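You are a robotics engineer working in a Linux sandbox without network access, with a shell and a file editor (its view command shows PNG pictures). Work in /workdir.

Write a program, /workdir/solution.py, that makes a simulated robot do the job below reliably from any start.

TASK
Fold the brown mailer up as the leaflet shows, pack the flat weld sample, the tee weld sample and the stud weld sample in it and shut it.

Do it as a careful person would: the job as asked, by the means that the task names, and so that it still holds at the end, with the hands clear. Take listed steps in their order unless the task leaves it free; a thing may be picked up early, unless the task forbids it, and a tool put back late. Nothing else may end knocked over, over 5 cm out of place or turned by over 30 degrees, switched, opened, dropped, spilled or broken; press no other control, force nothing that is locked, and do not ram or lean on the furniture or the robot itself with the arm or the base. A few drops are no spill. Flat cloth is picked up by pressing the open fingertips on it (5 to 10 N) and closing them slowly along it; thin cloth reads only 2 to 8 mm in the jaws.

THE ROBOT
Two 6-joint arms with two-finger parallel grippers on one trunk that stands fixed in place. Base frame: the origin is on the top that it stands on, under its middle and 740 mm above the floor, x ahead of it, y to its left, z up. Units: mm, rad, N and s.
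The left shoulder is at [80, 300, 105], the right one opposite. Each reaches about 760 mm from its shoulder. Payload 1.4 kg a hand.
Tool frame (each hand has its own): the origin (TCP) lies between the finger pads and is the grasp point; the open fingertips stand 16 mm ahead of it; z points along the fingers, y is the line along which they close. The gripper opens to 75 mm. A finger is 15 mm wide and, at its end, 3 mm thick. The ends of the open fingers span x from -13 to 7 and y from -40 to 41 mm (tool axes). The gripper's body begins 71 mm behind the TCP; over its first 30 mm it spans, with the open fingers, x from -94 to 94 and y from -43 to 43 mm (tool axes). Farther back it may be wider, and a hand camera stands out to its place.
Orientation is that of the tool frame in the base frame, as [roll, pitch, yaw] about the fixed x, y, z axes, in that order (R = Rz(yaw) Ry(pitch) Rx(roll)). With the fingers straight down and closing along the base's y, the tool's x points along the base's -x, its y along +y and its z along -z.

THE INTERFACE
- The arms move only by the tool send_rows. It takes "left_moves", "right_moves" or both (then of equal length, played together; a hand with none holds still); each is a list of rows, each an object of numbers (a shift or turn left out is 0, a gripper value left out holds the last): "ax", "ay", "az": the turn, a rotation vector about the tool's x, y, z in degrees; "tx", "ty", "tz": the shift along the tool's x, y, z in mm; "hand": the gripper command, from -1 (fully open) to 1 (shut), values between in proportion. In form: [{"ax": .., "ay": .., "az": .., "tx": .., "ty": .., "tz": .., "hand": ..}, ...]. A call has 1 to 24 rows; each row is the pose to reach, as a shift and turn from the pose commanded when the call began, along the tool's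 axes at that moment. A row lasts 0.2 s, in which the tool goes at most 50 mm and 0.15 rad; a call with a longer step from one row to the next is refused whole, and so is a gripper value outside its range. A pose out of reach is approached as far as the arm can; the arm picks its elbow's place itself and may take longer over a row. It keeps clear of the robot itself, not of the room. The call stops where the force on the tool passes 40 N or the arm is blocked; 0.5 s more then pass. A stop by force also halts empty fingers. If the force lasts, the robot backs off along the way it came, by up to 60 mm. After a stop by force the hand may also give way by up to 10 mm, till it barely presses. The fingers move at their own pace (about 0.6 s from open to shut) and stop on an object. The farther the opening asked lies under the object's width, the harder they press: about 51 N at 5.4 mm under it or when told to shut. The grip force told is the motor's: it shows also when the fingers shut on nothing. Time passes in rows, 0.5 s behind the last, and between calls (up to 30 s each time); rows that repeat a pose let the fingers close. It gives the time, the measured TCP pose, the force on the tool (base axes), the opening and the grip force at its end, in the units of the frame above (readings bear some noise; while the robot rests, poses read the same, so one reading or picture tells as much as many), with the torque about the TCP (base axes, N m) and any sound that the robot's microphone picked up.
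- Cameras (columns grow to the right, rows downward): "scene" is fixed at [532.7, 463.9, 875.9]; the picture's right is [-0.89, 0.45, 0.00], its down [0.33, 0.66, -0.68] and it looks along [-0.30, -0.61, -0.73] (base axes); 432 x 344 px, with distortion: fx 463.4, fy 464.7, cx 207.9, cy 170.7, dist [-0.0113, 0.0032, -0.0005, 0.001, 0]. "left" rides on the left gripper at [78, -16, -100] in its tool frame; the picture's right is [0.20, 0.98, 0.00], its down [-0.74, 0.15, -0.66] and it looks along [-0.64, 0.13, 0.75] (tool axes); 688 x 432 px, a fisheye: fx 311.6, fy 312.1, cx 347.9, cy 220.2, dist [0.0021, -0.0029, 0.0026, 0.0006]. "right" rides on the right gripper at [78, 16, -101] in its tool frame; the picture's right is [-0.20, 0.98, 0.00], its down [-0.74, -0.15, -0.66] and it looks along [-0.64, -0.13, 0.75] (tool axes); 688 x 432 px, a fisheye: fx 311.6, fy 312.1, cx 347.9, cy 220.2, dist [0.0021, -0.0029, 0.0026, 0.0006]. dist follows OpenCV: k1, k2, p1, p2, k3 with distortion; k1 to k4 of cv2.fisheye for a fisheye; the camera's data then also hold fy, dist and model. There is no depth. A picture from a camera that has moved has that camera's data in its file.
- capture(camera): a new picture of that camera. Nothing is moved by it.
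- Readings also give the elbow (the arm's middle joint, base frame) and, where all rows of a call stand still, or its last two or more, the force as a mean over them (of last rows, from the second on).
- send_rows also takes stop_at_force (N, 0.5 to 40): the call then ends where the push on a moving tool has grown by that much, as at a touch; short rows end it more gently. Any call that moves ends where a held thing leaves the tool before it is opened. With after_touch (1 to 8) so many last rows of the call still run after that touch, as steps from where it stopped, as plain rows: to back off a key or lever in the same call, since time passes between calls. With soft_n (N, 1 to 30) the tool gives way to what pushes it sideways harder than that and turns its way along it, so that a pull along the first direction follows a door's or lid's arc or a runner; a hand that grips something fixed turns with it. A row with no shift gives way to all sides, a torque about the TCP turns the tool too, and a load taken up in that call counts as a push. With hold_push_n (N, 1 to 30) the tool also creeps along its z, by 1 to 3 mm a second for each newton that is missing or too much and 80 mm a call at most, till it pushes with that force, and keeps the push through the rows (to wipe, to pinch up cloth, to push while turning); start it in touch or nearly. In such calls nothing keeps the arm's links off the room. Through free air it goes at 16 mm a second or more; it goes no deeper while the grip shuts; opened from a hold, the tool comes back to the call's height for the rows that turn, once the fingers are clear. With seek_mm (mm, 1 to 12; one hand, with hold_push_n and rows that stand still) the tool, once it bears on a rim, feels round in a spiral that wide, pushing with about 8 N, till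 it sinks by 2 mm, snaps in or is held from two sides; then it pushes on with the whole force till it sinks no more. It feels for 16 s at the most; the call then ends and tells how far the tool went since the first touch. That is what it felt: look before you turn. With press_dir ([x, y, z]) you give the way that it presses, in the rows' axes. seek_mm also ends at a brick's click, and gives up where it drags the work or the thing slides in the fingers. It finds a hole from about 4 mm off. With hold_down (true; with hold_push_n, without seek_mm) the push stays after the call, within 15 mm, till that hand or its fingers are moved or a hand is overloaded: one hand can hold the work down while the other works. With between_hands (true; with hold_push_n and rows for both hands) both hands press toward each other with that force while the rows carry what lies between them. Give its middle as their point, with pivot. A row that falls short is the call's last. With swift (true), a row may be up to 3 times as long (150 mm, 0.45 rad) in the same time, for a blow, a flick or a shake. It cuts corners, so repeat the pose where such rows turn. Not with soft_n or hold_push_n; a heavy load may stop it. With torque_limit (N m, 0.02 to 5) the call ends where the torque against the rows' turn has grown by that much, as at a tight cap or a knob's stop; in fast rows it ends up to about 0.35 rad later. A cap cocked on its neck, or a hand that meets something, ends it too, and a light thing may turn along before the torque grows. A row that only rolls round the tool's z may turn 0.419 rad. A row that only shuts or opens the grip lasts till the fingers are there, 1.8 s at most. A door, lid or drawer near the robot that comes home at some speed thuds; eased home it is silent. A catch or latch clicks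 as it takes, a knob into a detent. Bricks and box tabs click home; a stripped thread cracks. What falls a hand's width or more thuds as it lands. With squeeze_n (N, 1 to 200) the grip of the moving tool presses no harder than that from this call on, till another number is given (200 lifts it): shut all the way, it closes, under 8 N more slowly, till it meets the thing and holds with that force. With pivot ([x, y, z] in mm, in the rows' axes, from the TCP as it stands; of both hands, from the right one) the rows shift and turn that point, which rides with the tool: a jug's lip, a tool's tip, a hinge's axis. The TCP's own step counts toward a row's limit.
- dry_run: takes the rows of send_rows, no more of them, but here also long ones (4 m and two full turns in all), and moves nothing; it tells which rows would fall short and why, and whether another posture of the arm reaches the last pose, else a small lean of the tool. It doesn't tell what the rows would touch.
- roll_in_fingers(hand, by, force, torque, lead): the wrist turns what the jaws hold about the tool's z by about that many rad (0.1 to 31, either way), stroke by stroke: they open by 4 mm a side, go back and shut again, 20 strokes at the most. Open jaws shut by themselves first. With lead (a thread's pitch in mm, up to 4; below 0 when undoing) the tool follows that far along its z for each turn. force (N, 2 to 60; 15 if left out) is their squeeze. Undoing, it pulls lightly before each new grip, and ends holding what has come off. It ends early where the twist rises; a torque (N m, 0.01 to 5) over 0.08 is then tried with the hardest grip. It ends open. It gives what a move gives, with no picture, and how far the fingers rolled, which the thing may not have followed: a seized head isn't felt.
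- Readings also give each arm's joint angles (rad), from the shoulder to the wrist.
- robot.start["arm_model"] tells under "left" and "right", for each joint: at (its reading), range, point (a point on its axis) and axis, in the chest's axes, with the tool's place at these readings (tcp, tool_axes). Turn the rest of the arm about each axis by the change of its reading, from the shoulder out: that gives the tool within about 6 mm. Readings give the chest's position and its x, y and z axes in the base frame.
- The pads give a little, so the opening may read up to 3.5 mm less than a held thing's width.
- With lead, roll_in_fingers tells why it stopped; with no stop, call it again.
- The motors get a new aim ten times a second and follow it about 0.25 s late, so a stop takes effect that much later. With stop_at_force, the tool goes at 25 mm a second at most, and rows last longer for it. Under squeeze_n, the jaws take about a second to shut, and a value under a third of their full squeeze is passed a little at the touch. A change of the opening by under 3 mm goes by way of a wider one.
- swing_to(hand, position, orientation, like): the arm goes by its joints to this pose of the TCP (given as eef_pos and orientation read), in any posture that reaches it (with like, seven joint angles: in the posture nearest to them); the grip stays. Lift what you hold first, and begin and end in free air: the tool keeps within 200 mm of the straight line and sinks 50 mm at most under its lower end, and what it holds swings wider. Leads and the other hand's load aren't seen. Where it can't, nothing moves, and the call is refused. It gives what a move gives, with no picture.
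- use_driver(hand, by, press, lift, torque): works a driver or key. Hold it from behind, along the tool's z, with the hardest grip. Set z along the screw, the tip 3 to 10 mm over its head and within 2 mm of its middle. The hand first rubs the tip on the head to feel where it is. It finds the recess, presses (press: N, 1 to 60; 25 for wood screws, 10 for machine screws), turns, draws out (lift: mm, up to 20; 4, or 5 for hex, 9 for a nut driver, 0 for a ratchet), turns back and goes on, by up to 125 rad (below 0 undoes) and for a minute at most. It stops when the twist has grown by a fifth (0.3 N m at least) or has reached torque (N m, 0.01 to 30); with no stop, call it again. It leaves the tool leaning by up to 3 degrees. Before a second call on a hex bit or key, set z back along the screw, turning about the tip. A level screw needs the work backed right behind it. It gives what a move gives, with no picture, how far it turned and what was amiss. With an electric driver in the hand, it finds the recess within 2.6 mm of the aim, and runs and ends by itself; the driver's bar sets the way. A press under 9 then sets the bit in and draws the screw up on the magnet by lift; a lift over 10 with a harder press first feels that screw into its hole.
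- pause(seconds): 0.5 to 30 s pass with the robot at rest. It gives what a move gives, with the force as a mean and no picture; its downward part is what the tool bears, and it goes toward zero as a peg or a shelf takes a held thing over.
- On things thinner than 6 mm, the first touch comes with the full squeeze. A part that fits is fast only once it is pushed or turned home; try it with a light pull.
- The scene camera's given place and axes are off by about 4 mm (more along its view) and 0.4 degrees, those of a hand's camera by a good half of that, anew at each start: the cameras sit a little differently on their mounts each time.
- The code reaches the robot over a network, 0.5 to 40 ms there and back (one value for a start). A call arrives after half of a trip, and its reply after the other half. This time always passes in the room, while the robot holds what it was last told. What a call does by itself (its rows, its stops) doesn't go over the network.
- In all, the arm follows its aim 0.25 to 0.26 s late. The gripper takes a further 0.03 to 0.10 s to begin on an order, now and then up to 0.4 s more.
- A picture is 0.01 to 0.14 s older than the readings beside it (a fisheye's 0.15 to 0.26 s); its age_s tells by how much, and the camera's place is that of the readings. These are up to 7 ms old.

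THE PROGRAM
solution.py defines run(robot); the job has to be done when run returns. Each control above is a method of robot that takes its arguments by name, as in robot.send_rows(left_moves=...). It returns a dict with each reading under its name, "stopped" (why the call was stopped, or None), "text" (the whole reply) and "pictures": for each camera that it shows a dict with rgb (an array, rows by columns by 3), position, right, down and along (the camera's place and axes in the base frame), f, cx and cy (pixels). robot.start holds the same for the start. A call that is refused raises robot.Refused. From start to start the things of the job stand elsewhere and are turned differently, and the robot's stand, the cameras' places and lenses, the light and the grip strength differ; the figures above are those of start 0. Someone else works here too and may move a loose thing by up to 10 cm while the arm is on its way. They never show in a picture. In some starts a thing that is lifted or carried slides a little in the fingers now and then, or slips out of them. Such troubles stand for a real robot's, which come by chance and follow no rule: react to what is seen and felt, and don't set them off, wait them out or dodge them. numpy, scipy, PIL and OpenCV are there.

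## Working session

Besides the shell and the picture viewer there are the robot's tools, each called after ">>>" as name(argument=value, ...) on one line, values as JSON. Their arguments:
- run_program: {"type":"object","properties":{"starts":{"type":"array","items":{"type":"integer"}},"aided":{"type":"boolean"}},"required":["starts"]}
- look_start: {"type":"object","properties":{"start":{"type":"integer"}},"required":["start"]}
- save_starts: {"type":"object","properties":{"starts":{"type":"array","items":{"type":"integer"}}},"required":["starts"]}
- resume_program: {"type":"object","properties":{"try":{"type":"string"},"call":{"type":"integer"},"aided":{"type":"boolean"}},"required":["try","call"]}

Start 0 reads:
clock: 0.0
left_eef_pos: [397.5, 296.5, 131.7]
left_orientation: [-3.135, -0.002, -3.135]
left_contact_force: [-0.8, -0.5, 0.3]
left_wrist_torque: [0.01, 0.02, 0.02]
left_width: 75.0
left_finger_force: 0.0
left_joint angles: [0.005, 0.433, 0.0, 1.269, 1.44, 1.564, 0.012]
left_elbow: [190.9, 299.0, 345.0]
right_eef_pos: [399.8, -298.0, 130.7]
right_orientation: [3.135, 0.009, -3.131]
right_contact_force: [-1.6, -0.2, -0.7]
right_wrist_torque: [0.01, -0.01, 0.0]
right_width: 75.0
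right_finger_force: 0.1
right_joint angles: [0.003, 0.433, 0.0, 1.271, 1.428, 1.564, -0.007]
right_elbow: [190.9, -299.9, 345.1]
chest position: [-0.1, 0.3, 105.0]
chest axes: [[1.0, 0.0, 0.0], [0.0, 1.0, 0.0], [0.0, 0.0, 1.0]]
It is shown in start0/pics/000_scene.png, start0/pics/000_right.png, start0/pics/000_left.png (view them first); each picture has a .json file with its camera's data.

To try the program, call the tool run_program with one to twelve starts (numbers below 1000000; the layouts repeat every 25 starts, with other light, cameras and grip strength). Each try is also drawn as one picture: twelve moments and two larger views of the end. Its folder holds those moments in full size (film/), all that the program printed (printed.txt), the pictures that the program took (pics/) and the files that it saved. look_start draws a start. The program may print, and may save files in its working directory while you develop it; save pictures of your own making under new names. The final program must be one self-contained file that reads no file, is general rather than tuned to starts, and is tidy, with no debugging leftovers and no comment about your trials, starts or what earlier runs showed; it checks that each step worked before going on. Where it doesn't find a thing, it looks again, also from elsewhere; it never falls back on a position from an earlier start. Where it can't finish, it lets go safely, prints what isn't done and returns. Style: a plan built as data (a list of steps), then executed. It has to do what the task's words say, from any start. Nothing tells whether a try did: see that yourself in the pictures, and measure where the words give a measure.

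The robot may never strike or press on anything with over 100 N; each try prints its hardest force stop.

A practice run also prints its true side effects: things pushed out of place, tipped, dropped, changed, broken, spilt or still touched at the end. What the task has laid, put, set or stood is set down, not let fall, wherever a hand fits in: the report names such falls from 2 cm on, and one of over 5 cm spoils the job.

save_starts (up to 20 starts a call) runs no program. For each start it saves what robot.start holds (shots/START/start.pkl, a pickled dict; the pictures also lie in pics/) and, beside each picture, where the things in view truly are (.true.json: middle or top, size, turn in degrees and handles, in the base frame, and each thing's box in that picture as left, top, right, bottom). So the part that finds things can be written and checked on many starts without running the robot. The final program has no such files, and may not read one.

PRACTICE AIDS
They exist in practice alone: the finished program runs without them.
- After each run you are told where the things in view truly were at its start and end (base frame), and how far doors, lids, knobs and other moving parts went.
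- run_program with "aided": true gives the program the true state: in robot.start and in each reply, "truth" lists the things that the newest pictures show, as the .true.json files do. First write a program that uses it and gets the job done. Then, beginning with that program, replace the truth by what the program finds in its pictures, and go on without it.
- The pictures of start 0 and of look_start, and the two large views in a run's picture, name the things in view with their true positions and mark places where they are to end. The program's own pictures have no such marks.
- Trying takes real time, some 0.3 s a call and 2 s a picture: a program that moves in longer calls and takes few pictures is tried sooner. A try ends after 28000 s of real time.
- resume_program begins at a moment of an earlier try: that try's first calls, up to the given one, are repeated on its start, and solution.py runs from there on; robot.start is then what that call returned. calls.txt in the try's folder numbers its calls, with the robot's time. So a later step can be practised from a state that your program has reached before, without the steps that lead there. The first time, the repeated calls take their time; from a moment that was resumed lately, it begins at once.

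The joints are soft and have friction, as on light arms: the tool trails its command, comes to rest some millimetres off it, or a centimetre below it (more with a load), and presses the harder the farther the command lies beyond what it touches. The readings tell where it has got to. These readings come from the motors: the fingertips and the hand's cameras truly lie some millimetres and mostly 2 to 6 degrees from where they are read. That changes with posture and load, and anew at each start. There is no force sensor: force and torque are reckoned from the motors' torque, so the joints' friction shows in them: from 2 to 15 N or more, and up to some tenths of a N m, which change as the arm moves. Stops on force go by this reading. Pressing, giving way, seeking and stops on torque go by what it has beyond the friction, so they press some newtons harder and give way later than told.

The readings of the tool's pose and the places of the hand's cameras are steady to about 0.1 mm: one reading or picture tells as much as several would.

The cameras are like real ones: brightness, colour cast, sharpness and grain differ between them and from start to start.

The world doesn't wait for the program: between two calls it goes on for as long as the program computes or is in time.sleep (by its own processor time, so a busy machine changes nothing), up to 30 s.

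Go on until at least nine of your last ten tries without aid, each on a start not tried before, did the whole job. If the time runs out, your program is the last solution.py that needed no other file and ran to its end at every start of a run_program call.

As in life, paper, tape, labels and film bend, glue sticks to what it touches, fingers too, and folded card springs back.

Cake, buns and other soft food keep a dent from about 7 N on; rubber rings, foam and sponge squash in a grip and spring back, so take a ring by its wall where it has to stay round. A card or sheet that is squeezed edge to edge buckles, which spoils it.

```bash
cd /workdir; ls -laR . | head -50; cat start0/pics/*.json; nproc; free -g; python3 -c "import cv2, numpy, scipy; print(cv2.__version__, numpy.__version__, scipy.__version__)"
```

```text
.:
total 16
drwxr-xr-x  4 agent agent 4096 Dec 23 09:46 .
drwxr-xr-x 22 root  root  4096 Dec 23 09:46 ..
drwxr-xr-x  2 agent agent 4096 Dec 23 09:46 pics
drwxr-xr-x  3 agent agent 4096 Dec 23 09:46 start0

./pics:
total 8
drwxr-xr-x 2 agent agent 4096 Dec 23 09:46 .
drwxr-xr-x 4 agent agent 4096 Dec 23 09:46 ..

./start0:
total 12
drwxr-xr-x 3 agent agent 4096 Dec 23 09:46 .
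drwxr-xr-x 4 agent agent 4096 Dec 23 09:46 ..
drwxr-xr-x 2 agent agent 4096 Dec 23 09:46 pics

./start0/pics:
total 916
drwxr-xr-x 2 agent agent   4096 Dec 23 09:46 .
drwxr-xr-x 3 agent agent   4096 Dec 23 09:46 ..
-rw-r--r-- 1 agent agent    271 Jan  1  1970 000_left.json
-rw-r--r-- 1 agent agent 369422 Jan  1  1970 000_left.png
-rw-r--r-- 1 agent agent    271 Jan  1  1970 000_right.json
-rw-r--r-- 1 agent agent 313189 Jan  1  1970 000_right.png
-rw-r--r-- 1 agent agent    271 Jan  1  1970 000_scene.json
-rw-r--r-- 1 agent agent 226123 Jan  1  1970 000_scene.png
{"position": [318.9, 280.4, 232.1], "right": [-0.2086, 0.978, -0.0062], "down": [0.7387, 0.1617, 0.6543], "along": [0.6409, 0.1318, -0.7562], "f": 311.6, "cx": 347.9, "cy": 220.2, "fy": 312.1, "dist": [0.0021, -0.0029, 0.0026, 0.0006], "model": "fisheye", "age_s": 0.252}{"position": [320.4, -283.8, 230.8], "right": [0.1935, 0.9811, 0.0087], "down": [0.7348, -0.1509, 0.6612], "along": [0.65, -0.1216, -0.7501], "f": 311.6, "cx": 347.9, "cy": 220.2, "fy": 312.1, "dist": [0.0021, -0.0029, 0.0026, 0.0006], "model": "fisheye", "age_s": 0.213}{"position": [532.7, 463.9, 875.9], "right": [-0.8934, 0.4493, 0.0], "down": [0.3303, 0.6567, -0.678], "along": [-0.3046, -0.6057, -0.735], "f": 463.4, "cx": 207.9, "cy": 170.7, "fy": 464.7, "dist": [-0.0113, 0.0032, -0.0005, 0.001, 0], "model": "radial", "age_s": 0.109}2
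               total        used        free      shared  buff/cache   available
Mem:               3           0           3           0           0           3
Swap:              0           0           0
4.12.0 2.3.5 1.16.1
```

View /workdir/start0/pics/000_scene.png

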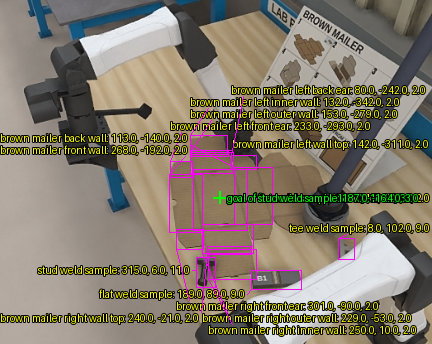

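View /workdir/start0/pics/000_right.png

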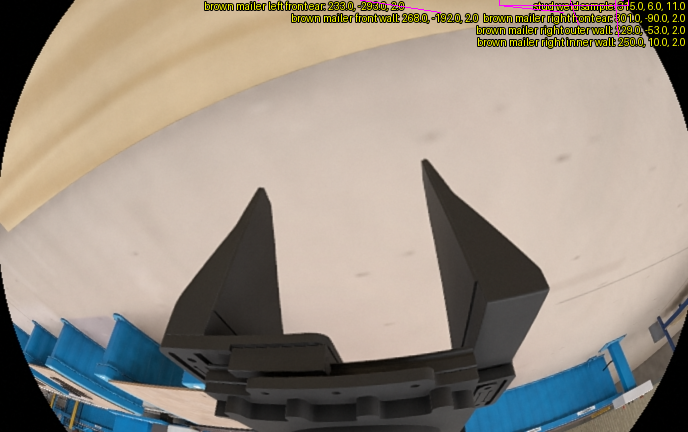

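View /workdir/start0/pics/000_left.png

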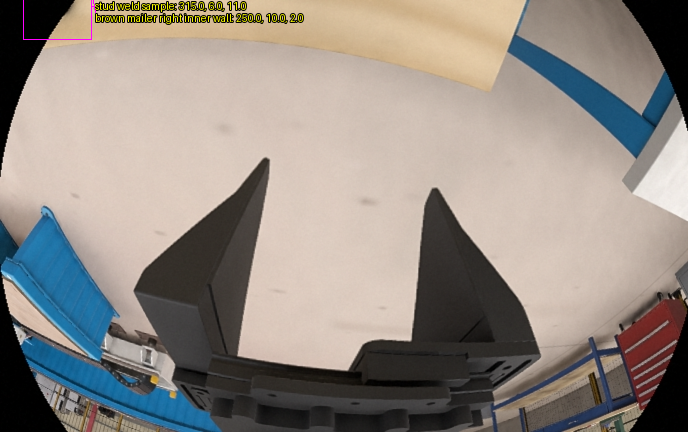

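>>> save_starts(starts=[0,1,2,3,4,5,6,7,8,9,10,11,12,13,14,15,16,17,18,19])

```text
shots/0: start.pkl, pics/000_scene.true.json, pics/000_right.true.json, pics/000_left.true.json
shots/1: start.pkl, pics/000_scene.true.json, pics/000_right.true.json, pics/000_left.true.json
shots/2: start.pkl, pics/000_scene.true.json, pics/000_right.true.json, pics/000_left.true.json
shots/3: start.pkl, pics/000_scene.true.json, pics/000_right.true.json, pics/000_left.true.json
shots/4: start.pkl, pics/000_scene.true.json, pics/000_right.true.json, pics/000_left.true.json
shots/5: start.pkl, pics/000_scene.true.json, pics/000_right.true.json, pics/000_left.true.json
shots/6: start.pkl, pics/000_scene.true.json, pics/000_right.true.json, pics/000_left.true.json
shots/7: start.pkl, pics/000_scene.true.json, pics/000_right.true.json, pics/000_left.true.json
shots/8: start.pkl, pics/000_scene.true.json, pics/000_right.true.json, pics/000_left.true.json
shots/9: start.pkl, pics/000_scene.true.json, pics/000_right.true.json, pics/000_left.true.json
shots/10: start.pkl, pics/000_scene.true.json, pics/000_right.true.json, pics/000_left.true.json
shots/11: start.pkl, pics/000_scene.true.json, pics/000_right.true.json, pics/000_left.true.json
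shots/12: start.pkl, pics/000_scene.true.json, pics/000_right.true.json, pics/000_left.true.json
shots/13: start.pkl, pics/000_scene.true.json, pics/000_right.true.json, pics/000_left.true.json
shots/14: start.pkl, pics/000_scene.true.json, pics/000_right.true.json, pics/000_left.true.json
shots/15: start.pkl, pics/000_scene.true.json, pics/000_right.true.json, pics/000_left.true.json
shots/16: start.pkl, pics/000_scene.true.json, pics/000_right.true.json, pics/000_left.true.json
shots/17: start.pkl, pics/000_scene.true.json, pics/000_right.true.json, pics/000_left.true.json
shots/18: start.pkl, pics/000_scene.true.json, pics/000_right.true.json, pics/000_left.true.json
shots/19: start.pkl, pics/000_scene.true.json, pics/000_right.true.json, pics/000_left.true.json
```

```bash
cd /workdir; ls; ls shots/0 shots/0/pics; cat shots/0/pics/*scene*.true.json
```

```text
pics
shots
start0
shots/0:
pics
start.pkl

shots/0/pics:
000_left.json
000_left.png
000_left.true.json
000_right.json
000_right.png
000_right.true.json
000_scene.json
000_scene.png
000_scene.true.json
{"time_s": 0.0, "things": [{"name": "brown mailer", "centre": [191.0, -166.0, 2.0], "size": [176.0, 103.0, 3.0], "yaw": 71.0, "tilt": 0, "foot_top_z": [0.0, 3.0], "box": [193, 169, 247, 230]}, {"name": "flat weld sample", "centre": [189.0, 89.0, 9.0], "size": [100.0, 30.0, 18.0], "yaw": 157.0, "tilt": 0, "foot_top_z": [0.0, 18.0], "box": [251, 270, 301, 289]}, {"name": "brown mailer inside", "top": [187.0, -164.0, 3.0], "size": [132.0, 76.0], "yaw": 71.0}, {"name": "tee weld sample", "centre": [8.0, 102.0, 9.0], "size": [50.0, 44.0, 18.0], "yaw": 55.0, "tilt": 0, "foot_top_z": [0.0, 18.0], "box": [338, 238, 354, 259]}, {"name": "stud weld sample", "centre": [315.0, 6.0, 11.0], "size": [58.0, 38.0, 21.0], "yaw":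 55.0, "tilt": 7, "foot_top_z": [-2.0, 25.0], "box": [196, 257, 215, 287]}, {"name": "brown mailer left front ear", "centre": [233.0, -293.0, 2.0], "handles": [[224.0, -308.0, 2.0]], "moves": "turns", "axis": [-0.95, 0.32, 0.0], "pivot": [242.0, -273.0, 2.0], "now": 0.0, "shut_open": [90.0, 0.0], "box": [170, 161, 192, 177]}, {"name": "brown mailer front wall", "centre": [268.0, -192.0, 2.0], "moves": "turns", "axis": [-0.32, -0.95, 0.0], "pivot": [240.0, -182.0, 2.0], "now": 0.0, "shut_open": [90.0, 0.0], "box": [169, 174, 202, 232]}, {"name": "brown mailer right front ear", "centre": [301.0, -90.0, 2.0], "handles": [[303.0, -72.0, 2.0]], "moves": "turns", "axis": [0.95, -0.32, 0.0], "pivot": [296.0, -112.0, 2.0], "now": 0.0, "shut_open": [90.0, 0.0], "box": [176, 229, 203, 249]}, {"name": "brown mailer left outer wall", "centre": [153.0, -279.0, 2.0], "moves": "turns", "axis": [-0.95, 0.32, 0.0], "pivot": [163.0, -249.0, 2.0], "now": 0.0, "shut_open": [90.0, 0.0], "box": [190, 152, 233, 173]}, {"name": "brown mailer left wall top", "centre": [142.0, -311.0, 2.0], "moves": "turns", "axis": [-0.95, 0.32, 0.0], "pivot": [143.0, -307.0, 2.0], "now": -0.0, "shut_open": [90.0, 0.0], "box": [191, 150, 228, 156]}, {"name": "brown mailer left inner wall", "centre": [132.0, -342.0, 2.0], "handles": [[124.0, -363.0, 2.0]], "moves": "turns", "axis": [-0.95, 0.32, 0.0], "pivot": [141.0, -314.0, 2.0], "now": -0.0, "shut_open": [90.0, 0.0], "box": [190, 135, 227, 154]}, {"name": "brown mailer right outer wall", "centre": [229.0, -53.0, 2.0], "moves": "turns", "axis": [0.95, -0.32, 0.0], "pivot": [219.0, -82.0, 2.0], "now": -0.0, "shut_open": [90.0, 0.0], "box": [202, 224, 253, 253]}, {"name": "brown mailer right wall top", "centre": [240.0, -21.0, 2.0], "moves": "turns", "axis": [0.95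, -0.32, 0.0], "pivot": [238.0, -24.0, 2.0], "now": -0.0, "shut_open": [90.0, 0.0], "box": [207, 246, 251, 254]}, {"name": "brown mailer right inner wall", "centre": [250.0, 10.0, 2.0], "handles": [[257.0, 32.0, 2.0]], "moves": "turns", "axis": [0.95, -0.32, 0.0], "pivot": [241.0, -18.0, 2.0], "now": 0.0, "shut_open": [90.0, 0.0], "box": [208, 249, 256, 279]}, {"name": "brown mailer left back ear", "centre": [80.0, -242.0, 2.0], "handles": [[78.0, -259.0, 2.0]], "moves": "turns", "axis": [-0.95, 0.32, 0.0], "pivot": [85.0, -220.0, 2.0], "now": 0.0, "shut_open": [90.0, 0.0], "box": [231, 155, 256, 169]}, {"name": "brown mailer back wall", "centre": [113.0, -140.0, 2.0], "moves": "turns", "axis": [0.32, 0.95, 0.0], "pivot": [142.0, -149.0, 2.0], "now": -0.0, "shut_open": [90.0, 0.0], "box": [234, 167, 272, 224]}]}
```

```bash
cd /workdir; cat > /tmp/a.py <<'E'
import json,pickle,cv2,numpy as np
for s in range(20):
    t=json.load(open(f'shots/{s}/pics/000_scene.true.json'))
    print(s, ' | '.join(f"{x['name'].replace(' weld sample','')} {x['centre']} {x['size']} {x['yaw']}" for x in t['things'] if 'size' in x and 'centre' in x))
t=json.load(open(f'shots/1/pics/000_scene.true.json'))
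for x in t['things']: print(x)
d=pickle.load(open('shots/0/start.pkl','rb'))
for k,v in d.items():
    if k!='pictures': print(k,v)
print({k:(v if k!='rgb' else v.shape) for k,v in d['pictures']['scene'].items()})
im=cv2.imread('shots/0/pics/000_scene.png'); cv2.imwrite('/tmp/s0.png',cv2.resize(im,None,fx=3,fy=3,interpolation=cv2.INTER_CUBIC))
ims=[cv2.imread(f'shots/{s}/pics/000_scene.png') for s in range(20)]
print([i.shape for i in ims])
ims=[cv2.resize(i,(432,344)) for i in ims]
cv2.imwrite('/tmp/m.png',np.vstack([np.hstack(ims[i*4:i*4+4]) for i in range(3)]))
cv2.imwrite('/tmp/m2.png',np.vstack([np.hstack(ims[i*4:i*4+4]) for i in range(3,5)]))
E
python3 /tmp/a.py
```

```text
0 brown mailer [191.0, -166.0, 2.0] [176.0, 103.0, 3.0] 71.0 | flat [189.0, 89.0, 9.0] [100.0, 30.0, 18.0] 157.0 | tee [8.0, 102.0, 9.0] [50.0, 44.0, 18.0] 55.0 | stud [315.0, 6.0, 11.0] [58.0, 38.0, 21.0] 55.0
1 brown mailer [223.0, -222.0, 2.0] [176.0, 103.0, 3.0] 63.0 | flat [294.0, 95.0, 9.0] [100.0, 30.0, 18.0] -63.0 | tee [208.0, 31.0, 9.0] [50.0, 44.0, 18.0] 153.0 | stud [87.0, -75.0, 14.0] [58.0, 38.0, 21.0] 94.0
2 brown mailer [173.0, -106.0, 2.0] [176.0, 103.0, 3.0] 110.0 | flat [211.0, 122.0, 9.0] [100.0, 30.0, 18.0] 7.0 | tee [225.0, 212.0, 9.0] [50.0, 44.0, 18.0] -174.0 | stud [87.0, 85.0, 13.0] [58.0, 38.0, 21.0] 52.0
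3 brown mailer [223.0, -50.0, 2.0] [176.0, 103.0, 3.0] 75.0 | flat [326.0, 233.0, 9.0] [100.0, 30.0, 18.0] 83.0 | tee [134.0, 122.0, 9.0] [50.0, 44.0, 18.0] -169.0 | stud [-3.0, 135.0, 11.0] [58.0, 38.0, 21.0] 159.0
4 brown mailer [256.0, -234.0, 2.0] [176.0, 103.0, 3.0] 125.0 | flat [335.0, 131.0, 9.0] [100.0, 30.0, 18.0] -151.0 | tee [156.0, 86.0, 9.0] [50.0, 44.0, 18.0] 74.0 | stud [115.0, -10.0, 11.0] [58.0, 38.0, 21.0] -178.0
5 brown mailer [223.0, 132.0, 2.0] [176.0, 103.0, 3.0] 87.0 | flat [232.0, 581.0, 9.0] [100.0, 30.0, 18.0] -152.0 | stud [51.0, 667.0, 11.0] [58.0, 38.0, 21.0] 157.0
6 brown mailer [192.0, 105.0, 2.0] [176.0, 103.0, 3.0] 65.0 | flat [175.0, 482.0, 9.0] [100.0, 30.0, 18.0] -148.0 | tee [56.0, 541.0, 9.0] [50.0, 44.0, 18.0] 172.0 | stud [185.0, 382.0, 11.0] [58.0, 38.0, 21.0] 3.0
7 brown mailer [179.0, 184.0, 2.0] [176.0, 103.0, 3.0] 84.0 | flat [72.0, 652.0, 9.0] [100.0, 30.0, 18.0] 50.0 | tee [169.0, 505.0, 9.0] [50.0, 44.0, 18.0] -8.0 | stud [65.0, 526.0, 11.0] [58.0, 38.0, 21.0] 175.0
8 brown mailer [158.0, -103.0, 2.0] [176.0, 103.0, 3.0] 103.0 | flat [208.0, 213.0, 9.0] [100.0, 30.0, 18.0] 12.0 | tee [271.0, 70.0, 9.0] [50.0, 44.0, 18.0] -25.0 | stud [81.0, 132.0, 11.0] [58.0, 38.0, 21.0] 152.0
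9 brown mailer [243.0, -164.0, 2.0] [176.0, 103.0, 3.0] -3.0 | flat [37.0, 149.0, 9.0] [100.0, 30.0, 18.0] -155.0 | tee [329.0, 241.0, 9.0] [50.0, 44.0, 18.0] 5.0 | stud [361.0, 51.0, 11.0] [58.0, 38.0, 21.0] 167.0
10 brown mailer [239.0, -282.0, 2.0] [176.0, 103.0, 3.0] 84.0 | flat [291.0, 41.0, 9.0] [100.0, 30.0, 18.0] -13.0 | tee [172.0, 223.0, 9.0] [50.0, 44.0, 18.0] 66.0 | stud [117.0, -31.0, 11.0] [58.0, 38.0, 21.0] -82.0
11 brown mailer [199.0, -210.0, 2.0] [176.0, 103.0, 3.0] 92.0 | flat [139.0, 166.0, 9.0] [100.0, 30.0, 18.0] -70.0 | tee [262.0, 158.0, 9.0] [50.0, 44.0, 18.0] 128.0 | stud [-3.0, 146.0, 11.0] [58.0, 38.0, 21.0] -93.0
12 brown mailer [176.0, -178.0, 2.0] [176.0, 103.0, 3.0] 82.0 | flat [379.0, -15.0, 9.0] [100.0, 30.0, 18.0] 112.0 | tee [337.0, 97.0, 9.0] [50.0, 44.0, 18.0] -83.0 | stud [108.0, 84.0, 11.0] [58.0, 38.0, 21.0] -141.0
13 brown mailer [207.0, -97.0, 2.0] [176.0, 103.0, 3.0] 103.0 | flat [263.0, 112.0, 9.0] [100.0, 30.0, 18.0] -64.0 | tee [363.0, 48.0, 9.0] [50.0, 44.0, 18.0] -6.0 | stud [103.0, 72.0, 11.0] [58.0, 38.0, 21.0] -91.0
14 brown mailer [184.0, -88.0, 2.0] [176.0, 103.0, 3.0] 101.0 | flat [311.0, 157.0, 9.0] [100.0, 30.0, 18.0] -155.0 | tee [129.0, 152.0, 9.0] [50.0, 44.0, 18.0] 97.0 | stud [178.0, 68.0, 14.0] [58.0, 38.0, 21.0] -40.0
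15 brown mailer [292.0, 229.0, 2.0] [176.0, 103.0, 3.0] 105.0 | flat [313.0, 585.0, 9.0] [100.0, 30.0, 18.0] 17.0 | tee [203.0, 625.0, 9.0] [50.0, 44.0, 18.0] -74.0 | stud [-4.0, 506.0, 11.0] [58.0, 38.0, 21.0] -16.0
16 brown mailer [191.0, -135.0, 2.0] [176.0, 103.0, 3.0] 114.0 | flat [260.0, 54.0, 9.0] [100.0, 30.0, 18.0] -172.0 | tee [184.0, 138.0, 9.0] [50.0, 44.0, 18.0] -36.0 | stud [90.0, 70.0, 12.0] [58.0, 38.0, 21.0] -135.0
17 brown mailer [256.0, -336.0, 2.0] [176.0, 103.0, 3.0] 120.0 | flat [315.0, -97.0, 9.0] [100.0, 30.0, 18.0] -74.0 | tee [296.0, 118.0, 9.0] [50.0, 44.0, 18.0] 104.0 | stud [235.0, 6.0, 11.0] [58.0, 38.0, 21.0] -33.0
18 brown mailer [186.0, -169.0, 2.0] [176.0, 103.0, 3.0] 51.0 | flat [223.0, 51.0, 9.0] [100.0, 30.0, 18.0] 174.0 | tee [369.0, -94.0, 9.0] [50.0, 44.0, 18.0] -97.0 | stud [336.0, 87.0, 11.0] [58.0, 38.0, 21.0] 54.0
19 brown mailer [250.0, 147.0, 2.0] [176.0, 103.0, 3.0] 122.0 | flat [106.0, 469.0, 9.0] [100.0, 30.0, 18.0] 4.0 | tee [166.0, 587.0, 9.0] [50.0, 44.0, 18.0] -103.0 | stud [343.0, 540.0, 11.0] [58.0, 38.0, 21.0] -14.0
{'name': 'brown mailer', 'centre': [223.0, -222.0, 2.0], 'size': [176.0, 103.0, 3.0], 'yaw': 63.0, 'tilt': 0, 'foot_top_z': [0.0, 3.0], 'box': [174, 158, 227, 216]}
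{'name': 'flat weld sample', 'centre': [294.0, 95.0, 9.0], 'size': [100.0, 30.0, 18.0], 'yaw': -63.0, 'tilt': 0, 'foot_top_z': [0.0, 18.0], 'box': [234, 278, 287, 312]}
{'name': 'brown mailer inside', 'top': [219.0, -220.0, 3.0], 'size': [132.0, 76.0], 'yaw': 63.0}
{'name': 'tee weld sample', 'centre': [208.0, 31.0, 9.0], 'size': [50.0, 44.0, 18.0], 'yaw': 153.0, 'tilt': 0, 'foot_top_z': [0.0, 18.0], 'box': [262, 241, 287, 264]}
{'name': 'stud weld sample', 'centre': [87.0, -75.0, 14.0], 'size': [58.0, 38.0, 21.0], 'yaw': 94.0, 'tilt': 0, 'foot_top_z': [3.0, 24.0], 'box': [267, 181, 293, 206]}
{'name': 'brown mailer front wall', 'centre': [296.0, -258.0, 2.0], 'moves': 'turns', 'axis': [-0.45, -0.89, 0.0], 'pivot': [269.0, -245.0, 2.0], 'now': -0.0, 'shut_open': [90.0, 0.0], 'box': [151, 163, 182, 220]}
{'name': 'brown mailer right front ear', 'centre': [343.0, -162.0, 2.0], 'handles': [[347.0, -145.0, 2.0]], 'moves': 'turns', 'axis': [0.89, -0.45, 0.0], 'pivot': [335.0, -183.0, 2.0], 'now': -0.0, 'shut_open': [90.0, 0.0], 'box': [157, 215, 183, 235]}
{'name': 'brown mailer left front ear', 'centre': [247.0, -354.0, 2.0], 'handles': [[236.0, -368.0, 2.0]], 'moves': 'turns', 'axis': [-0.89, 0.45, 0.0], 'pivot': [259.0, -335.0, 2.0], 'now': -0.0, 'shut_open': [90.0, 0.0], 'box': [151, 151, 173, 166]}
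{'name': 'brown mailer right outer wall', 'centre': [276.0, -115.0, 2.0], 'moves': 'turns', 'axis': [0.89, -0.45, 0.0], 'pivot': [262.0, -143.0, 2.0], 'now': 0.0, 'shut_open': [90.0, 0.0], 'box': [182, 211, 232, 239]}
{'name': 'brown mailer left outer wall', 'centre': [170.0, -328.0, 2.0], 'moves': 'turns', 'axis': [-0.89, 0.45, 0.0], 'pivot': [183.0, -301.0, 2.0], 'now': -0.0, 'shut_open': [90.0, 0.0], 'box': [171, 142, 214, 162]}
{'name': 'brown mailer right wall top', 'centre': [291.0, -85.0, 2.0], 'moves': 'turns', 'axis': [0.89, -0.45, 0.0], 'pivot': [289.0, -88.0, 2.0], 'now': -0.0, 'shut_open': [90.0, 0.0], 'box': [187, 232, 231, 240]}
{'name': 'brown mailer left wall top', 'centre': [154.0, -359.0, 2.0], 'moves': 'turns', 'axis': [-0.89, 0.45, 0.0], 'pivot': [156.0, -356.0, 2.0], 'now': -0.0, 'shut_open': [90.0, 0.0], 'box': [172, 141, 209, 146]}
{'name': 'brown mailer right inner wall', 'centre': [306.0, -56.0, 2.0], 'handles': [[316.0, -36.0, 2.0]], 'moves': 'turns', 'axis': [0.89, -0.45, 0.0], 'pivot': [292.0, -82.0, 2.0], 'now': -0.0, 'shut_open': [90.0, 0.0], 'box': [187, 235, 235, 264]}
{'name': 'brown mailer back wall', 'centre': [149.0, -185.0, 2.0], 'moves': 'turns', 'axis': [0.45, 0.89, 0.0], 'pivot': [177.0, -199.0, 2.0], 'now': -0.0, 'shut_open': [90.0, 0.0], 'box': [214, 157, 252, 211]}
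{'name': 'brown mailer left inner wall', 'centre': [140.0, -388.0, 2.0], 'handles': [[130.0, -408.0, 2.0]], 'moves': 'turns', 'axis': [-0.89, 0.45, 0.0], 'pivot': [153.0, -362.0, 2.0], 'now': -0.0, 'shut_open': [90.0, 0.0], 'box': [171, 127, 208, 144]}
{'name': 'brown mailer right back ear', 'centre': [199.0, -90.0, 2.0], 'handles': [[210.0, -76.0, 2.0]], 'moves': 'turns', 'axis': [0.89, -0.45, 0.0], 'pivot': [187.0, -109.0, 2.0], 'now': 0.0, 'shut_open': [90.0, 0.0], 'box': [228, 206, 253, 226]}
stopped None
text clock: 0.0
left_eef_pos: [397.5, 296.5, 131.7]
left_orientation: [-3.135, -0.002, -3.135]
left_contact_force: [-0.8, -0.5, 0.3]
left_wrist_torque: [0.01, 0.02, 0.02]
left_width: 75.0
left_finger_force: 0.0
left_joint angles: [0.005, 0.433, 0.0, 1.269, 1.44, 1.564, 0.012]
left_elbow: [190.9, 299.0, 345.0]
right_eef_pos: [399.8, -298.0, 130.7]
right_orientation: [3.135, 0.009, -3.131]
right_contact_force: [-1.6, -0.2, -0.7]
right_wrist_torque: [0.01, -0.01, 0.0]
right_width: 75.0
right_finger_force: 0.1
right_joint angles: [0.003, 0.433, 0.0, 1.271, 1.428, 1.564, -0.007]
right_elbow: [190.9, -299.9, 345.1]
chest position: [-0.1, 0.3, 105.0]
chest axes: [[1.0, 0.0, 0.0], [0.0, 1.0, 0.0], [0.0, 0.0, 1.0]]
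clock 0.0
left_eef_pos [397.5, 296.5, 131.7]
left_orientation [-3.135, -0.002, -3.135]
left_contact_force [-0.8, -0.5, 0.3]
left_wrist_torque [0.01, 0.02, 0.02]
left_width 75.0
left_finger_force 0.0
left_joint angles [0.005, 0.433, 0.0, 1.269, 1.44, 1.564, 0.012]
left_elbow [190.9, 299.0, 345.0]
right_eef_pos [399.8, -298.0, 130.7]
right_orientation [3.135, 0.009, -3.131]
right_contact_force [-1.6, -0.2, -0.7]
right_wrist_torque [0.01, -0.01, 0.0]
right_width 75.0
right_finger_force 0.1
right_joint angles [0.003, 0.433, 0.0, 1.271, 1.428, 1.564, -0.007]
right_elbow [190.9, -299.9, 345.1]
chest position [-0.1, 0.3, 105.0]
chest axes [[1.0, 0.0, 0.0], [0.0, 1.0, 0.0], [0.0, 0.0, 1.0]]
arm_model {'left': {'at': [0.00489, 0.43371, 0.0, 1.26851, 1.44007, 1.56347, 0.01169], 'range': [[-2.58309, 3.01942], [-1.53589, 2.05949], [0.0, 0.0], [0.03491, 3.05433], [-1.53589, 1.53589], [0.03491, 3.10669], [-2.05949, 2.05949]], 'point': [[60.0, 300.0, -40.9], [80.0, 299.9, 0.0], [80.0, 299.9, 0.0], [190.9, 299.3, 239.6], [441.7, 298.1, 267.0], [481.1, 297.9, 192.9], [441.6, 297.8, 157.7]], 'axis': [[0.0, 0.0, -1.0], [0.005, 1.0, 0.0], [0.0, 0.0, 0.0], [0.005, 1.0, 0.0], [0.005, 1.0, 0.0], [1.0, -0.005, -0.0008], [0.0008, 0.0074, 1.0]], 'slides': [False, False, False, False, False, False, False], 'tcp': [397.5, 296.6, 26.7], 'tool_axes': [[-1.0, -0.0067, 0.0009], [-0.0067, 1.0, -0.0074], [-0.0008, -0.0074, -1.0]]}, 'right': {'at': [0.00314, 0.43354, 0.0, 1.27147, 1.42803, 1.56364, -0.00733], 'range': [[-2.58309, 3.01942], [-1.53589, 2.05949], [0.0, 0.0], [0.03491, 3.05433], [-1.53589, 1.53589], [0.03491, 3.10669], [-2.05949, 2.05949]], 'point': [[60.0, -300.0, -40.9], [80.0, -299.9, 0.0], [80.0, -299.9, 0.0], [190.9, -299.6, 239.6], [441.7, -298.7, 266.3], [481.8, -298.6, 192.6], [442.6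, -298.5, 157.0]], 'axis': [[0.0, 0.0, 1.0], [-0.0032, 1.0, 0.0], [0.0, 0.0, 0.0], [-0.0032, 1.0, 0.0], [-0.0032, 1.0, 0.0], [-1.0, -0.0032, -0.0085], [0.0085, 0.0072, -0.9999]], 'slides': [False, False, False, False, False, False, False], 'tcp': [399.8, -298.0, 25.6], 'tool_axes': [[-0.9999, -0.0106, -0.0085], [-0.0107, 0.9999, 0.0071], [0.0085, 0.0072, -0.9999]]}}
{'position': array([532.7, 463.9, 875.9]), 'right': array([-0.8934,  0.4493,  0.    ]), 'down': array([ 0.3303,  0.6567, -0.678 ]), 'along': array([-0.3046, -0.6057, -0.735 ]), 'f': 463.4, 'cx': 207.9, 'cy': 170.7, 'fy': 464.7, 'dist': array([-0.0113,  0.0032, -0.0005,  0.001 ,  0.    ]), 'model': 'radial', 'age_s': 0.109, 'rgb': (344, 432, 3)}
[(344, 432, 3), (344, 432, 3), (344, 432, 3), (344, 432, 3), (344, 432, 3), (344, 432, 3), (344, 432, 3), (344, 432, 3), (344, 432, 3), (344, 432, 3), (344, 432, 3), (344, 432, 3), (344, 432, 3), (344, 432, 3), (344, 432, 3), (344, 432, 3), (344, 432, 3), (344, 432, 3), (344, 432, 3), (344, 432, 3)]
```

View /tmp/s0.png

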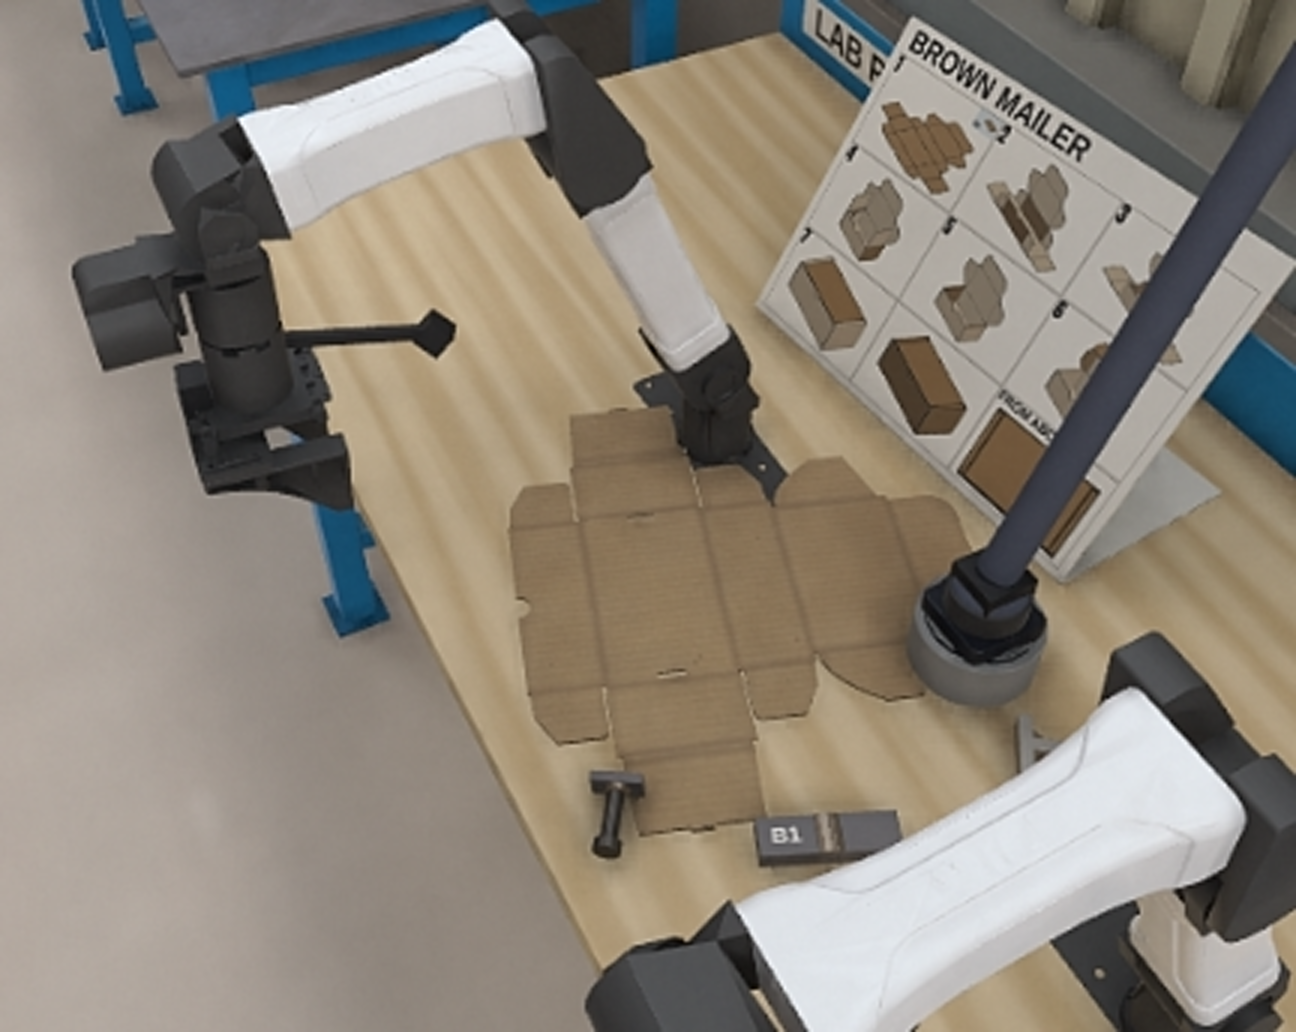

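View /tmp/m.png

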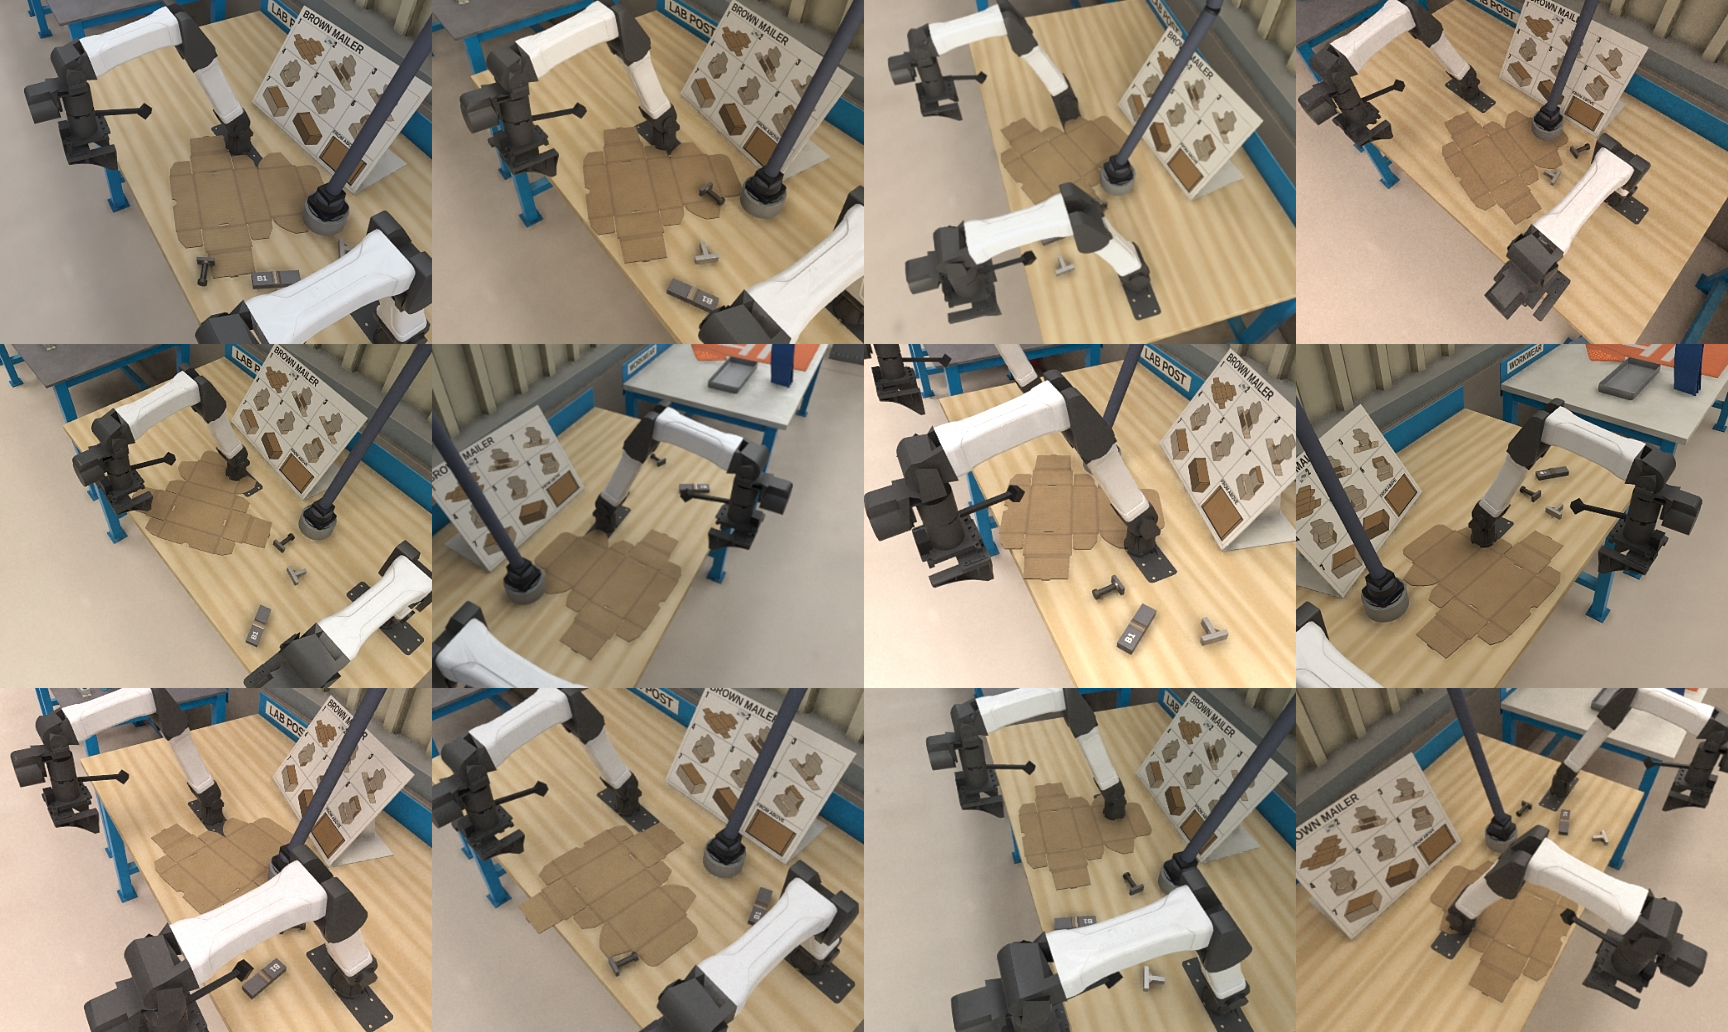

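>>> save_starts(starts=[20,21,22,23,24])

```text
shots/20: start.pkl, pics/000_scene.true.json, pics/000_right.true.json, pics/000_left.true.json
shots/21: start.pkl, pics/000_scene.true.json, pics/000_right.true.json, pics/000_left.true.json
shots/22: start.pkl, pics/000_scene.true.json, pics/000_right.true.json, pics/000_left.true.json
shots/23: start.pkl, pics/000_scene.true.json, pics/000_right.true.json, pics/000_left.true.json
shots/24: start.pkl, pics/000_scene.true.json, pics/000_right.true.json, pics/000_left.true.json
```

```bash
cd /workdir; cat > /tmp/a.py <<'E'
import json,pickle,cv2,numpy as np
for s in range(20,25):
    t=json.load(open(f'shots/{s}/pics/000_scene.true.json'))
    print(s, ' | '.join(f"{x['name'].replace(' weld sample','')} {x['centre']} {x['size']} {x['yaw']}" for x in t['things'] if 'size' in x and 'centre' in x))
names={}
for s in range(25):
    allt={}
    for c in ['scene','left','right']:
        t=json.load(open(f'shots/{s}/pics/000_{c}.true.json'))
        for x in t['things']: allt[x['name']]=x
    m=allt['brown mailer']; a=np.radians(m['yaw']); c=np.array(m['centre'])
    R=np.array([[np.cos(a),-np.sin(a),0],[np.sin(a),np.cos(a),0],[0,0,1]])
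    fw=allt.get('brown mailer front wall')
    if fw and (R.T@(np.array(fw['centre'])-c))[1]>0: R=R@np.diag([-1,-1,1]); print(s,'flip')
    for n,x in allt.items():
        if 'pivot' in x:
            names.setdefault(n,[]).append(np.r_[R.T@(np.array(x['centre'])-c),R.T@(np.array(x['pivot'])-c),R.T@np.array(x['axis']),x['shut_open'],R.T@(np.array(x.get('handles',[x['centre']])[0])-c)])
        if 'top' in x: names.setdefault(n,[]).append(np.r_[R.T@(np.array(x['top'])-c),x['size']])
    d=pickle.load(open(f'shots/{s}/start.pkl','rb'))
    print(s,np.round(d['pictures']['scene']['position']),d['pictures']['scene']['f'],d['left_eef_pos'],d['right_eef_pos'],d['chest position'],d['pictures']['left']['rgb'].shape,d['pictures']['left']['f'])
np.set_printoptions(suppress=True,linewidth=200,precision=1)
for n,v in names.items(): print(n,len(v),np.mean(v,0),np.std(v,0).max().round(1))
ims=[cv2.imread(f'shots/{s}/pics/000_scene.png') for s in range(25)]
ims+= [ims[0]*0]*3
cv2.imwrite('/tmp/m2.png',np.vstack([np.hstack(ims[i*4:i*4+4]) for i in range(3,7)]))
E
python3 /tmp/a.py
```

```text
20 brown mailer [231.0, 130.0, 2.0] [176.0, 103.0, 3.0] 101.0 | flat [166.0, 580.0, 9.0] [100.0, 30.0, 18.0] -56.0 | tee [175.0, 396.0, 9.0] [50.0, 44.0, 18.0] 16.0 | stud [46.0, 571.0, 11.0] [58.0, 38.0, 21.0] -84.0
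21 brown mailer [266.0, -266.0, 2.0] [176.0, 103.0, 3.0] 72.0 | flat [243.0, 62.0, 9.0] [100.0, 30.0, 18.0] 38.0 | tee [86.0, 148.0, 9.0] [50.0, 44.0, 18.0] -33.0 | stud [7.0, 166.0, 11.0] [58.0, 38.0, 21.0] 112.0
22 brown mailer [252.0, -297.0, 2.0] [176.0, 103.0, 3.0] -42.0 | flat [509.0, -535.0, 9.0] [100.0, 30.0, 18.0] -126.0 | tee [657.0, -259.0, 9.0] [50.0, 44.0, 18.0] -139.0 | stud [529.0, -352.0, 11.0] [58.0, 38.0, 21.0] 116.0
23 brown mailer [299.0, -350.0, 2.0] [176.0, 103.0, 3.0] 119.0 | flat [275.0, -51.0, 9.0] [100.0, 30.0, 18.0] -91.0 | tee [220.0, 201.0, 9.0] [50.0, 44.0, 18.0] -36.0 | stud [116.0, 14.0, 11.0] [58.0, 38.0, 21.0] 154.0
24 brown mailer [176.0, -69.0, 2.0] [176.0, 103.0, 3.0] 77.0 | flat [149.0, 211.0, 9.0] [100.0, 30.0, 18.0] 2.0 | tee [322.0, 87.0, 9.0] [50.0, 44.0, 18.0] 166.0 | stud [203.0, 127.0, 13.0] [58.0, 38.0, 21.0] 64.0
0 [533. 464. 876.] 463.4 [397.5, 296.5, 131.7] [399.8, -298.0, 130.7] [-0.1, 0.3, 105.0] (432, 688, 3) 311.6
1 [640. 398. 836.] 457.6 [399.4, 296.2, 131.1] [399.9, -296.7, 130.4] [-0.0, -0.0, 105.0] (432, 688, 3) 311.6
2 [ 351.  716. 1109.] 463.4 [399.7, 296.6, 130.5] [399.2, -296.7, 130.8] [0.1, 0.2, 105.0] (432, 688, 3) 311.6
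3 [604. 355. 880.] 334.9 [399.2, 296.4, 111.5] [399.4, -297.1, 130.8] [0.1, -0.3, 104.9] (432, 688, 3) 311.6
4 [651. 326. 948.] 390.3 [399.2, 296.5, 138.5] [399.2, -296.8, 130.8] [-0.1, 0.1, 105.1] (432, 688, 3) 311.6
5 [ 554. -416.  862.] 398.6 [399.4, 296.5, 131.1] [399.8, -297.3, 130.5] [0.0, 0.0, 105.0] (432, 688, 3) 311.6
6 [472. 850. 717.] 446.0 [399.6, 296.4, 114.2] [399.3, -297.0, 130.9] [0.1, 0.0, 104.9] (432, 688, 3) 311.6
7 [ 588. -409.  852.] 463.4 [399.5, 297.1, 130.4] [399.4, -296.4, 131.0] [-0.1, -0.2, 104.9] (432, 688, 3) 311.6
8 [513. 544. 794.] 417.4 [399.7, 296.6, 119.6] [400.0, -297.2, 130.8] [0.1, 0.0, 105.1] (432, 688, 3) 311.6
9 [612. 397. 897.] 459.0 [399.6, 296.6, 130.6] [399.0, -296.7, 131.0] [-0.0, -0.0, 104.9] (432, 688, 3) 311.6
10 [436. 498. 804.] 382.9 [399.8, 297.1, 136.7] [399.4, -297.0, 130.7] [0.1, -0.1, 105.1] (432, 688, 3) 311.6
11 [ 386. -646.  868.] 365.4 [399.5, 296.1, 130.1] [399.3, -296.8, 130.8] [0.1, -0.1, 105.1] (432, 688, 3) 311.6
12 [942. -12. 830.] 453.7 [399.6, 296.6, 130.5] [399.5, -296.5, 130.7] [0.2, 0.2, 105.0] (432, 688, 3) 311.6
13 [598. 453. 780.] 463.4 [399.6, 296.7, 130.9] [399.7, -297.0, 130.9] [0.0, 0.0, 104.9] (432, 688, 3) 311.6
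14 [601. 384. 874.] 405.3 [399.7, 296.7, 131.6] [399.7, -297.2, 130.6] [0.0, 0.0, 105.0] (432, 688, 3) 311.6
15 [ 569. -739. 1064.] 463.4 [399.6, 296.8, 112.8] [400.1, -296.7, 130.9] [0.0, -0.0, 105.0] (432, 688, 3) 311.6
16 [  359. -1125.   775.] 463.4 [399.5, 296.6, 131.3] [399.6, -297.0, 130.5] [-0.2, -0.0, 105.1] (432, 688, 3) 311.6
17 [ 403. -766.  845.] 371.2 [399.5, 296.8, 122.8] [399.3, -297.0, 130.6] [-0.0, -0.2, 104.8] (432, 688, 3) 311.6
18 [1245.   44.  978.] 463.4 [399.6, 296.4, 130.0] [399.5, -297.0, 130.5] [-0.0, -0.0, 104.9] (432, 688, 3) 311.6
19 [ 794. -475.  724.] 463.4 [400.0, 296.4, 131.9] [399.1, -296.7, 130.8] [0.1, -0.0, 105.0] (432, 688, 3) 311.6
20 [ 608. -366.  858.] 396.7 [399.7, 296.4, 131.1] [399.8, -296.9, 130.8] [0.1, 0.1, 105.0] (432, 688, 3) 311.6
21 [594. 360. 910.] 415.3 [399.6, 296.7, 133.6] [399.6, -296.7, 130.9] [0.0, -0.1, 104.9] (432, 688, 3) 311.6
22 [-385. -123.  777.] 404.1 [399.4, 297.6, 130.7] [399.6, -296.8, 130.7] [-0.1, -0.1, 105.0] (432, 688, 3) 311.6
23 [ 668. -813. 1197.] 463.4 [399.2, 296.8, 129.9] [399.4, -297.0, 130.4] [-0.2, -0.1, 104.8] (432, 688, 3) 311.6
24 [ 698.  964. 1354.] 463.4 [399.4, 296.3, 130.5] [399.7, -296.8, 130.5] [0.1, 0.1, 104.9] (432, 688, 3) 311.6
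brown mailer inside 25 [ -0.   4.   1. 132.  76.] 0.4
brown mailer left front ear 24 [-107.3  -80.6    0.   -84.7  -82.8    0.     0.     1.     0.    90.     0.  -124.3  -77.     0. ] 0.7
brown mailer front wall 25 [  0.1 -81.6   0.    0.1 -51.6   0.   -1.    0.    0.   90.    0.    0.1 -81.6   0. ] 0.5
brown mailer right front ear 25 [107.6 -80.4   0.   85.  -82.6   0.   -0.   -1.    0.   90.    0.  124.5 -76.6   0. ] 0.7
brown mailer left outer wall 23 [-119.1   -0.1    0.   -88.2   -0.1    0.     0.     1.     0.    90.     0.  -119.1   -0.1    0. ] 0.8
brown mailer left wall top 22 [-153.    -0.2    0.  -149.3   -0.2    0.     0.     1.     0.    90.     0.  -153.    -0.2    0. ] 0.8
brown mailer left inner wall 21 [-185.8   -0.     0.  -156.2   -0.1    0.    -0.     1.     0.    90.     0.  -208.2   -0.1    0. ] 1.2
brown mailer right outer wall 24 [119.1   0.2   0.   88.3   0.2   0.    0.   -1.    0.   90.    0.  119.1   0.2   0. ] 0.7
brown mailer right wall top 20 [152.8   0.1   0.  149.3   0.2   0.   -0.   -1.    0.   90.    0.  152.8   0.1   0. ] 1.0
brown mailer right inner wall 21 [185.8   0.1   0.  156.1   0.1   0.   -0.   -1.    0.   90.    0.  208.1   0.2   0. ] 1.1
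brown mailer left back ear 15 [-107.7   80.4    0.   -85.1   82.6    0.     0.     1.     0.    90.     0.  -124.6   76.6    0. ] 0.7
brown mailer back wall 24 [-0.  82.2  0.   0.  51.5  0.   1.  -0.   0.  90.   0.  -0.  82.2  0. ] 0.6
brown mailer right back ear 13 [107.5  80.8   0.   84.8  82.8   0.   -0.   -1.    0.   90.    0.  124.4  76.9   0. ] 0.8
brown mailer left lid wing 6 [ -99.5  162.2    0.   -77.2  160.7    0.    -0.     1.     0.    90.     0.  -121.4  172.1    0. ] 0.8
brown mailer lid 6 [ -0.4 162.4   0.   -0.1 112.4   0.    1.    0.    0.   90.    0.   -0.4 162.4   0. ] 0.8
brown mailer right lid wing 5 [ 99.7 162.3   0.   77.1 160.7   0.   -0.   -1.    0.   90.    0.  121.5 172.3   0. ] 1.0
brown mailer tuck flap 2 [ -1.2 239.    0.   -1.  212.    0.    1.   -0.    0.   90.    0.   -1.1 258.    0. ] 0.4
```

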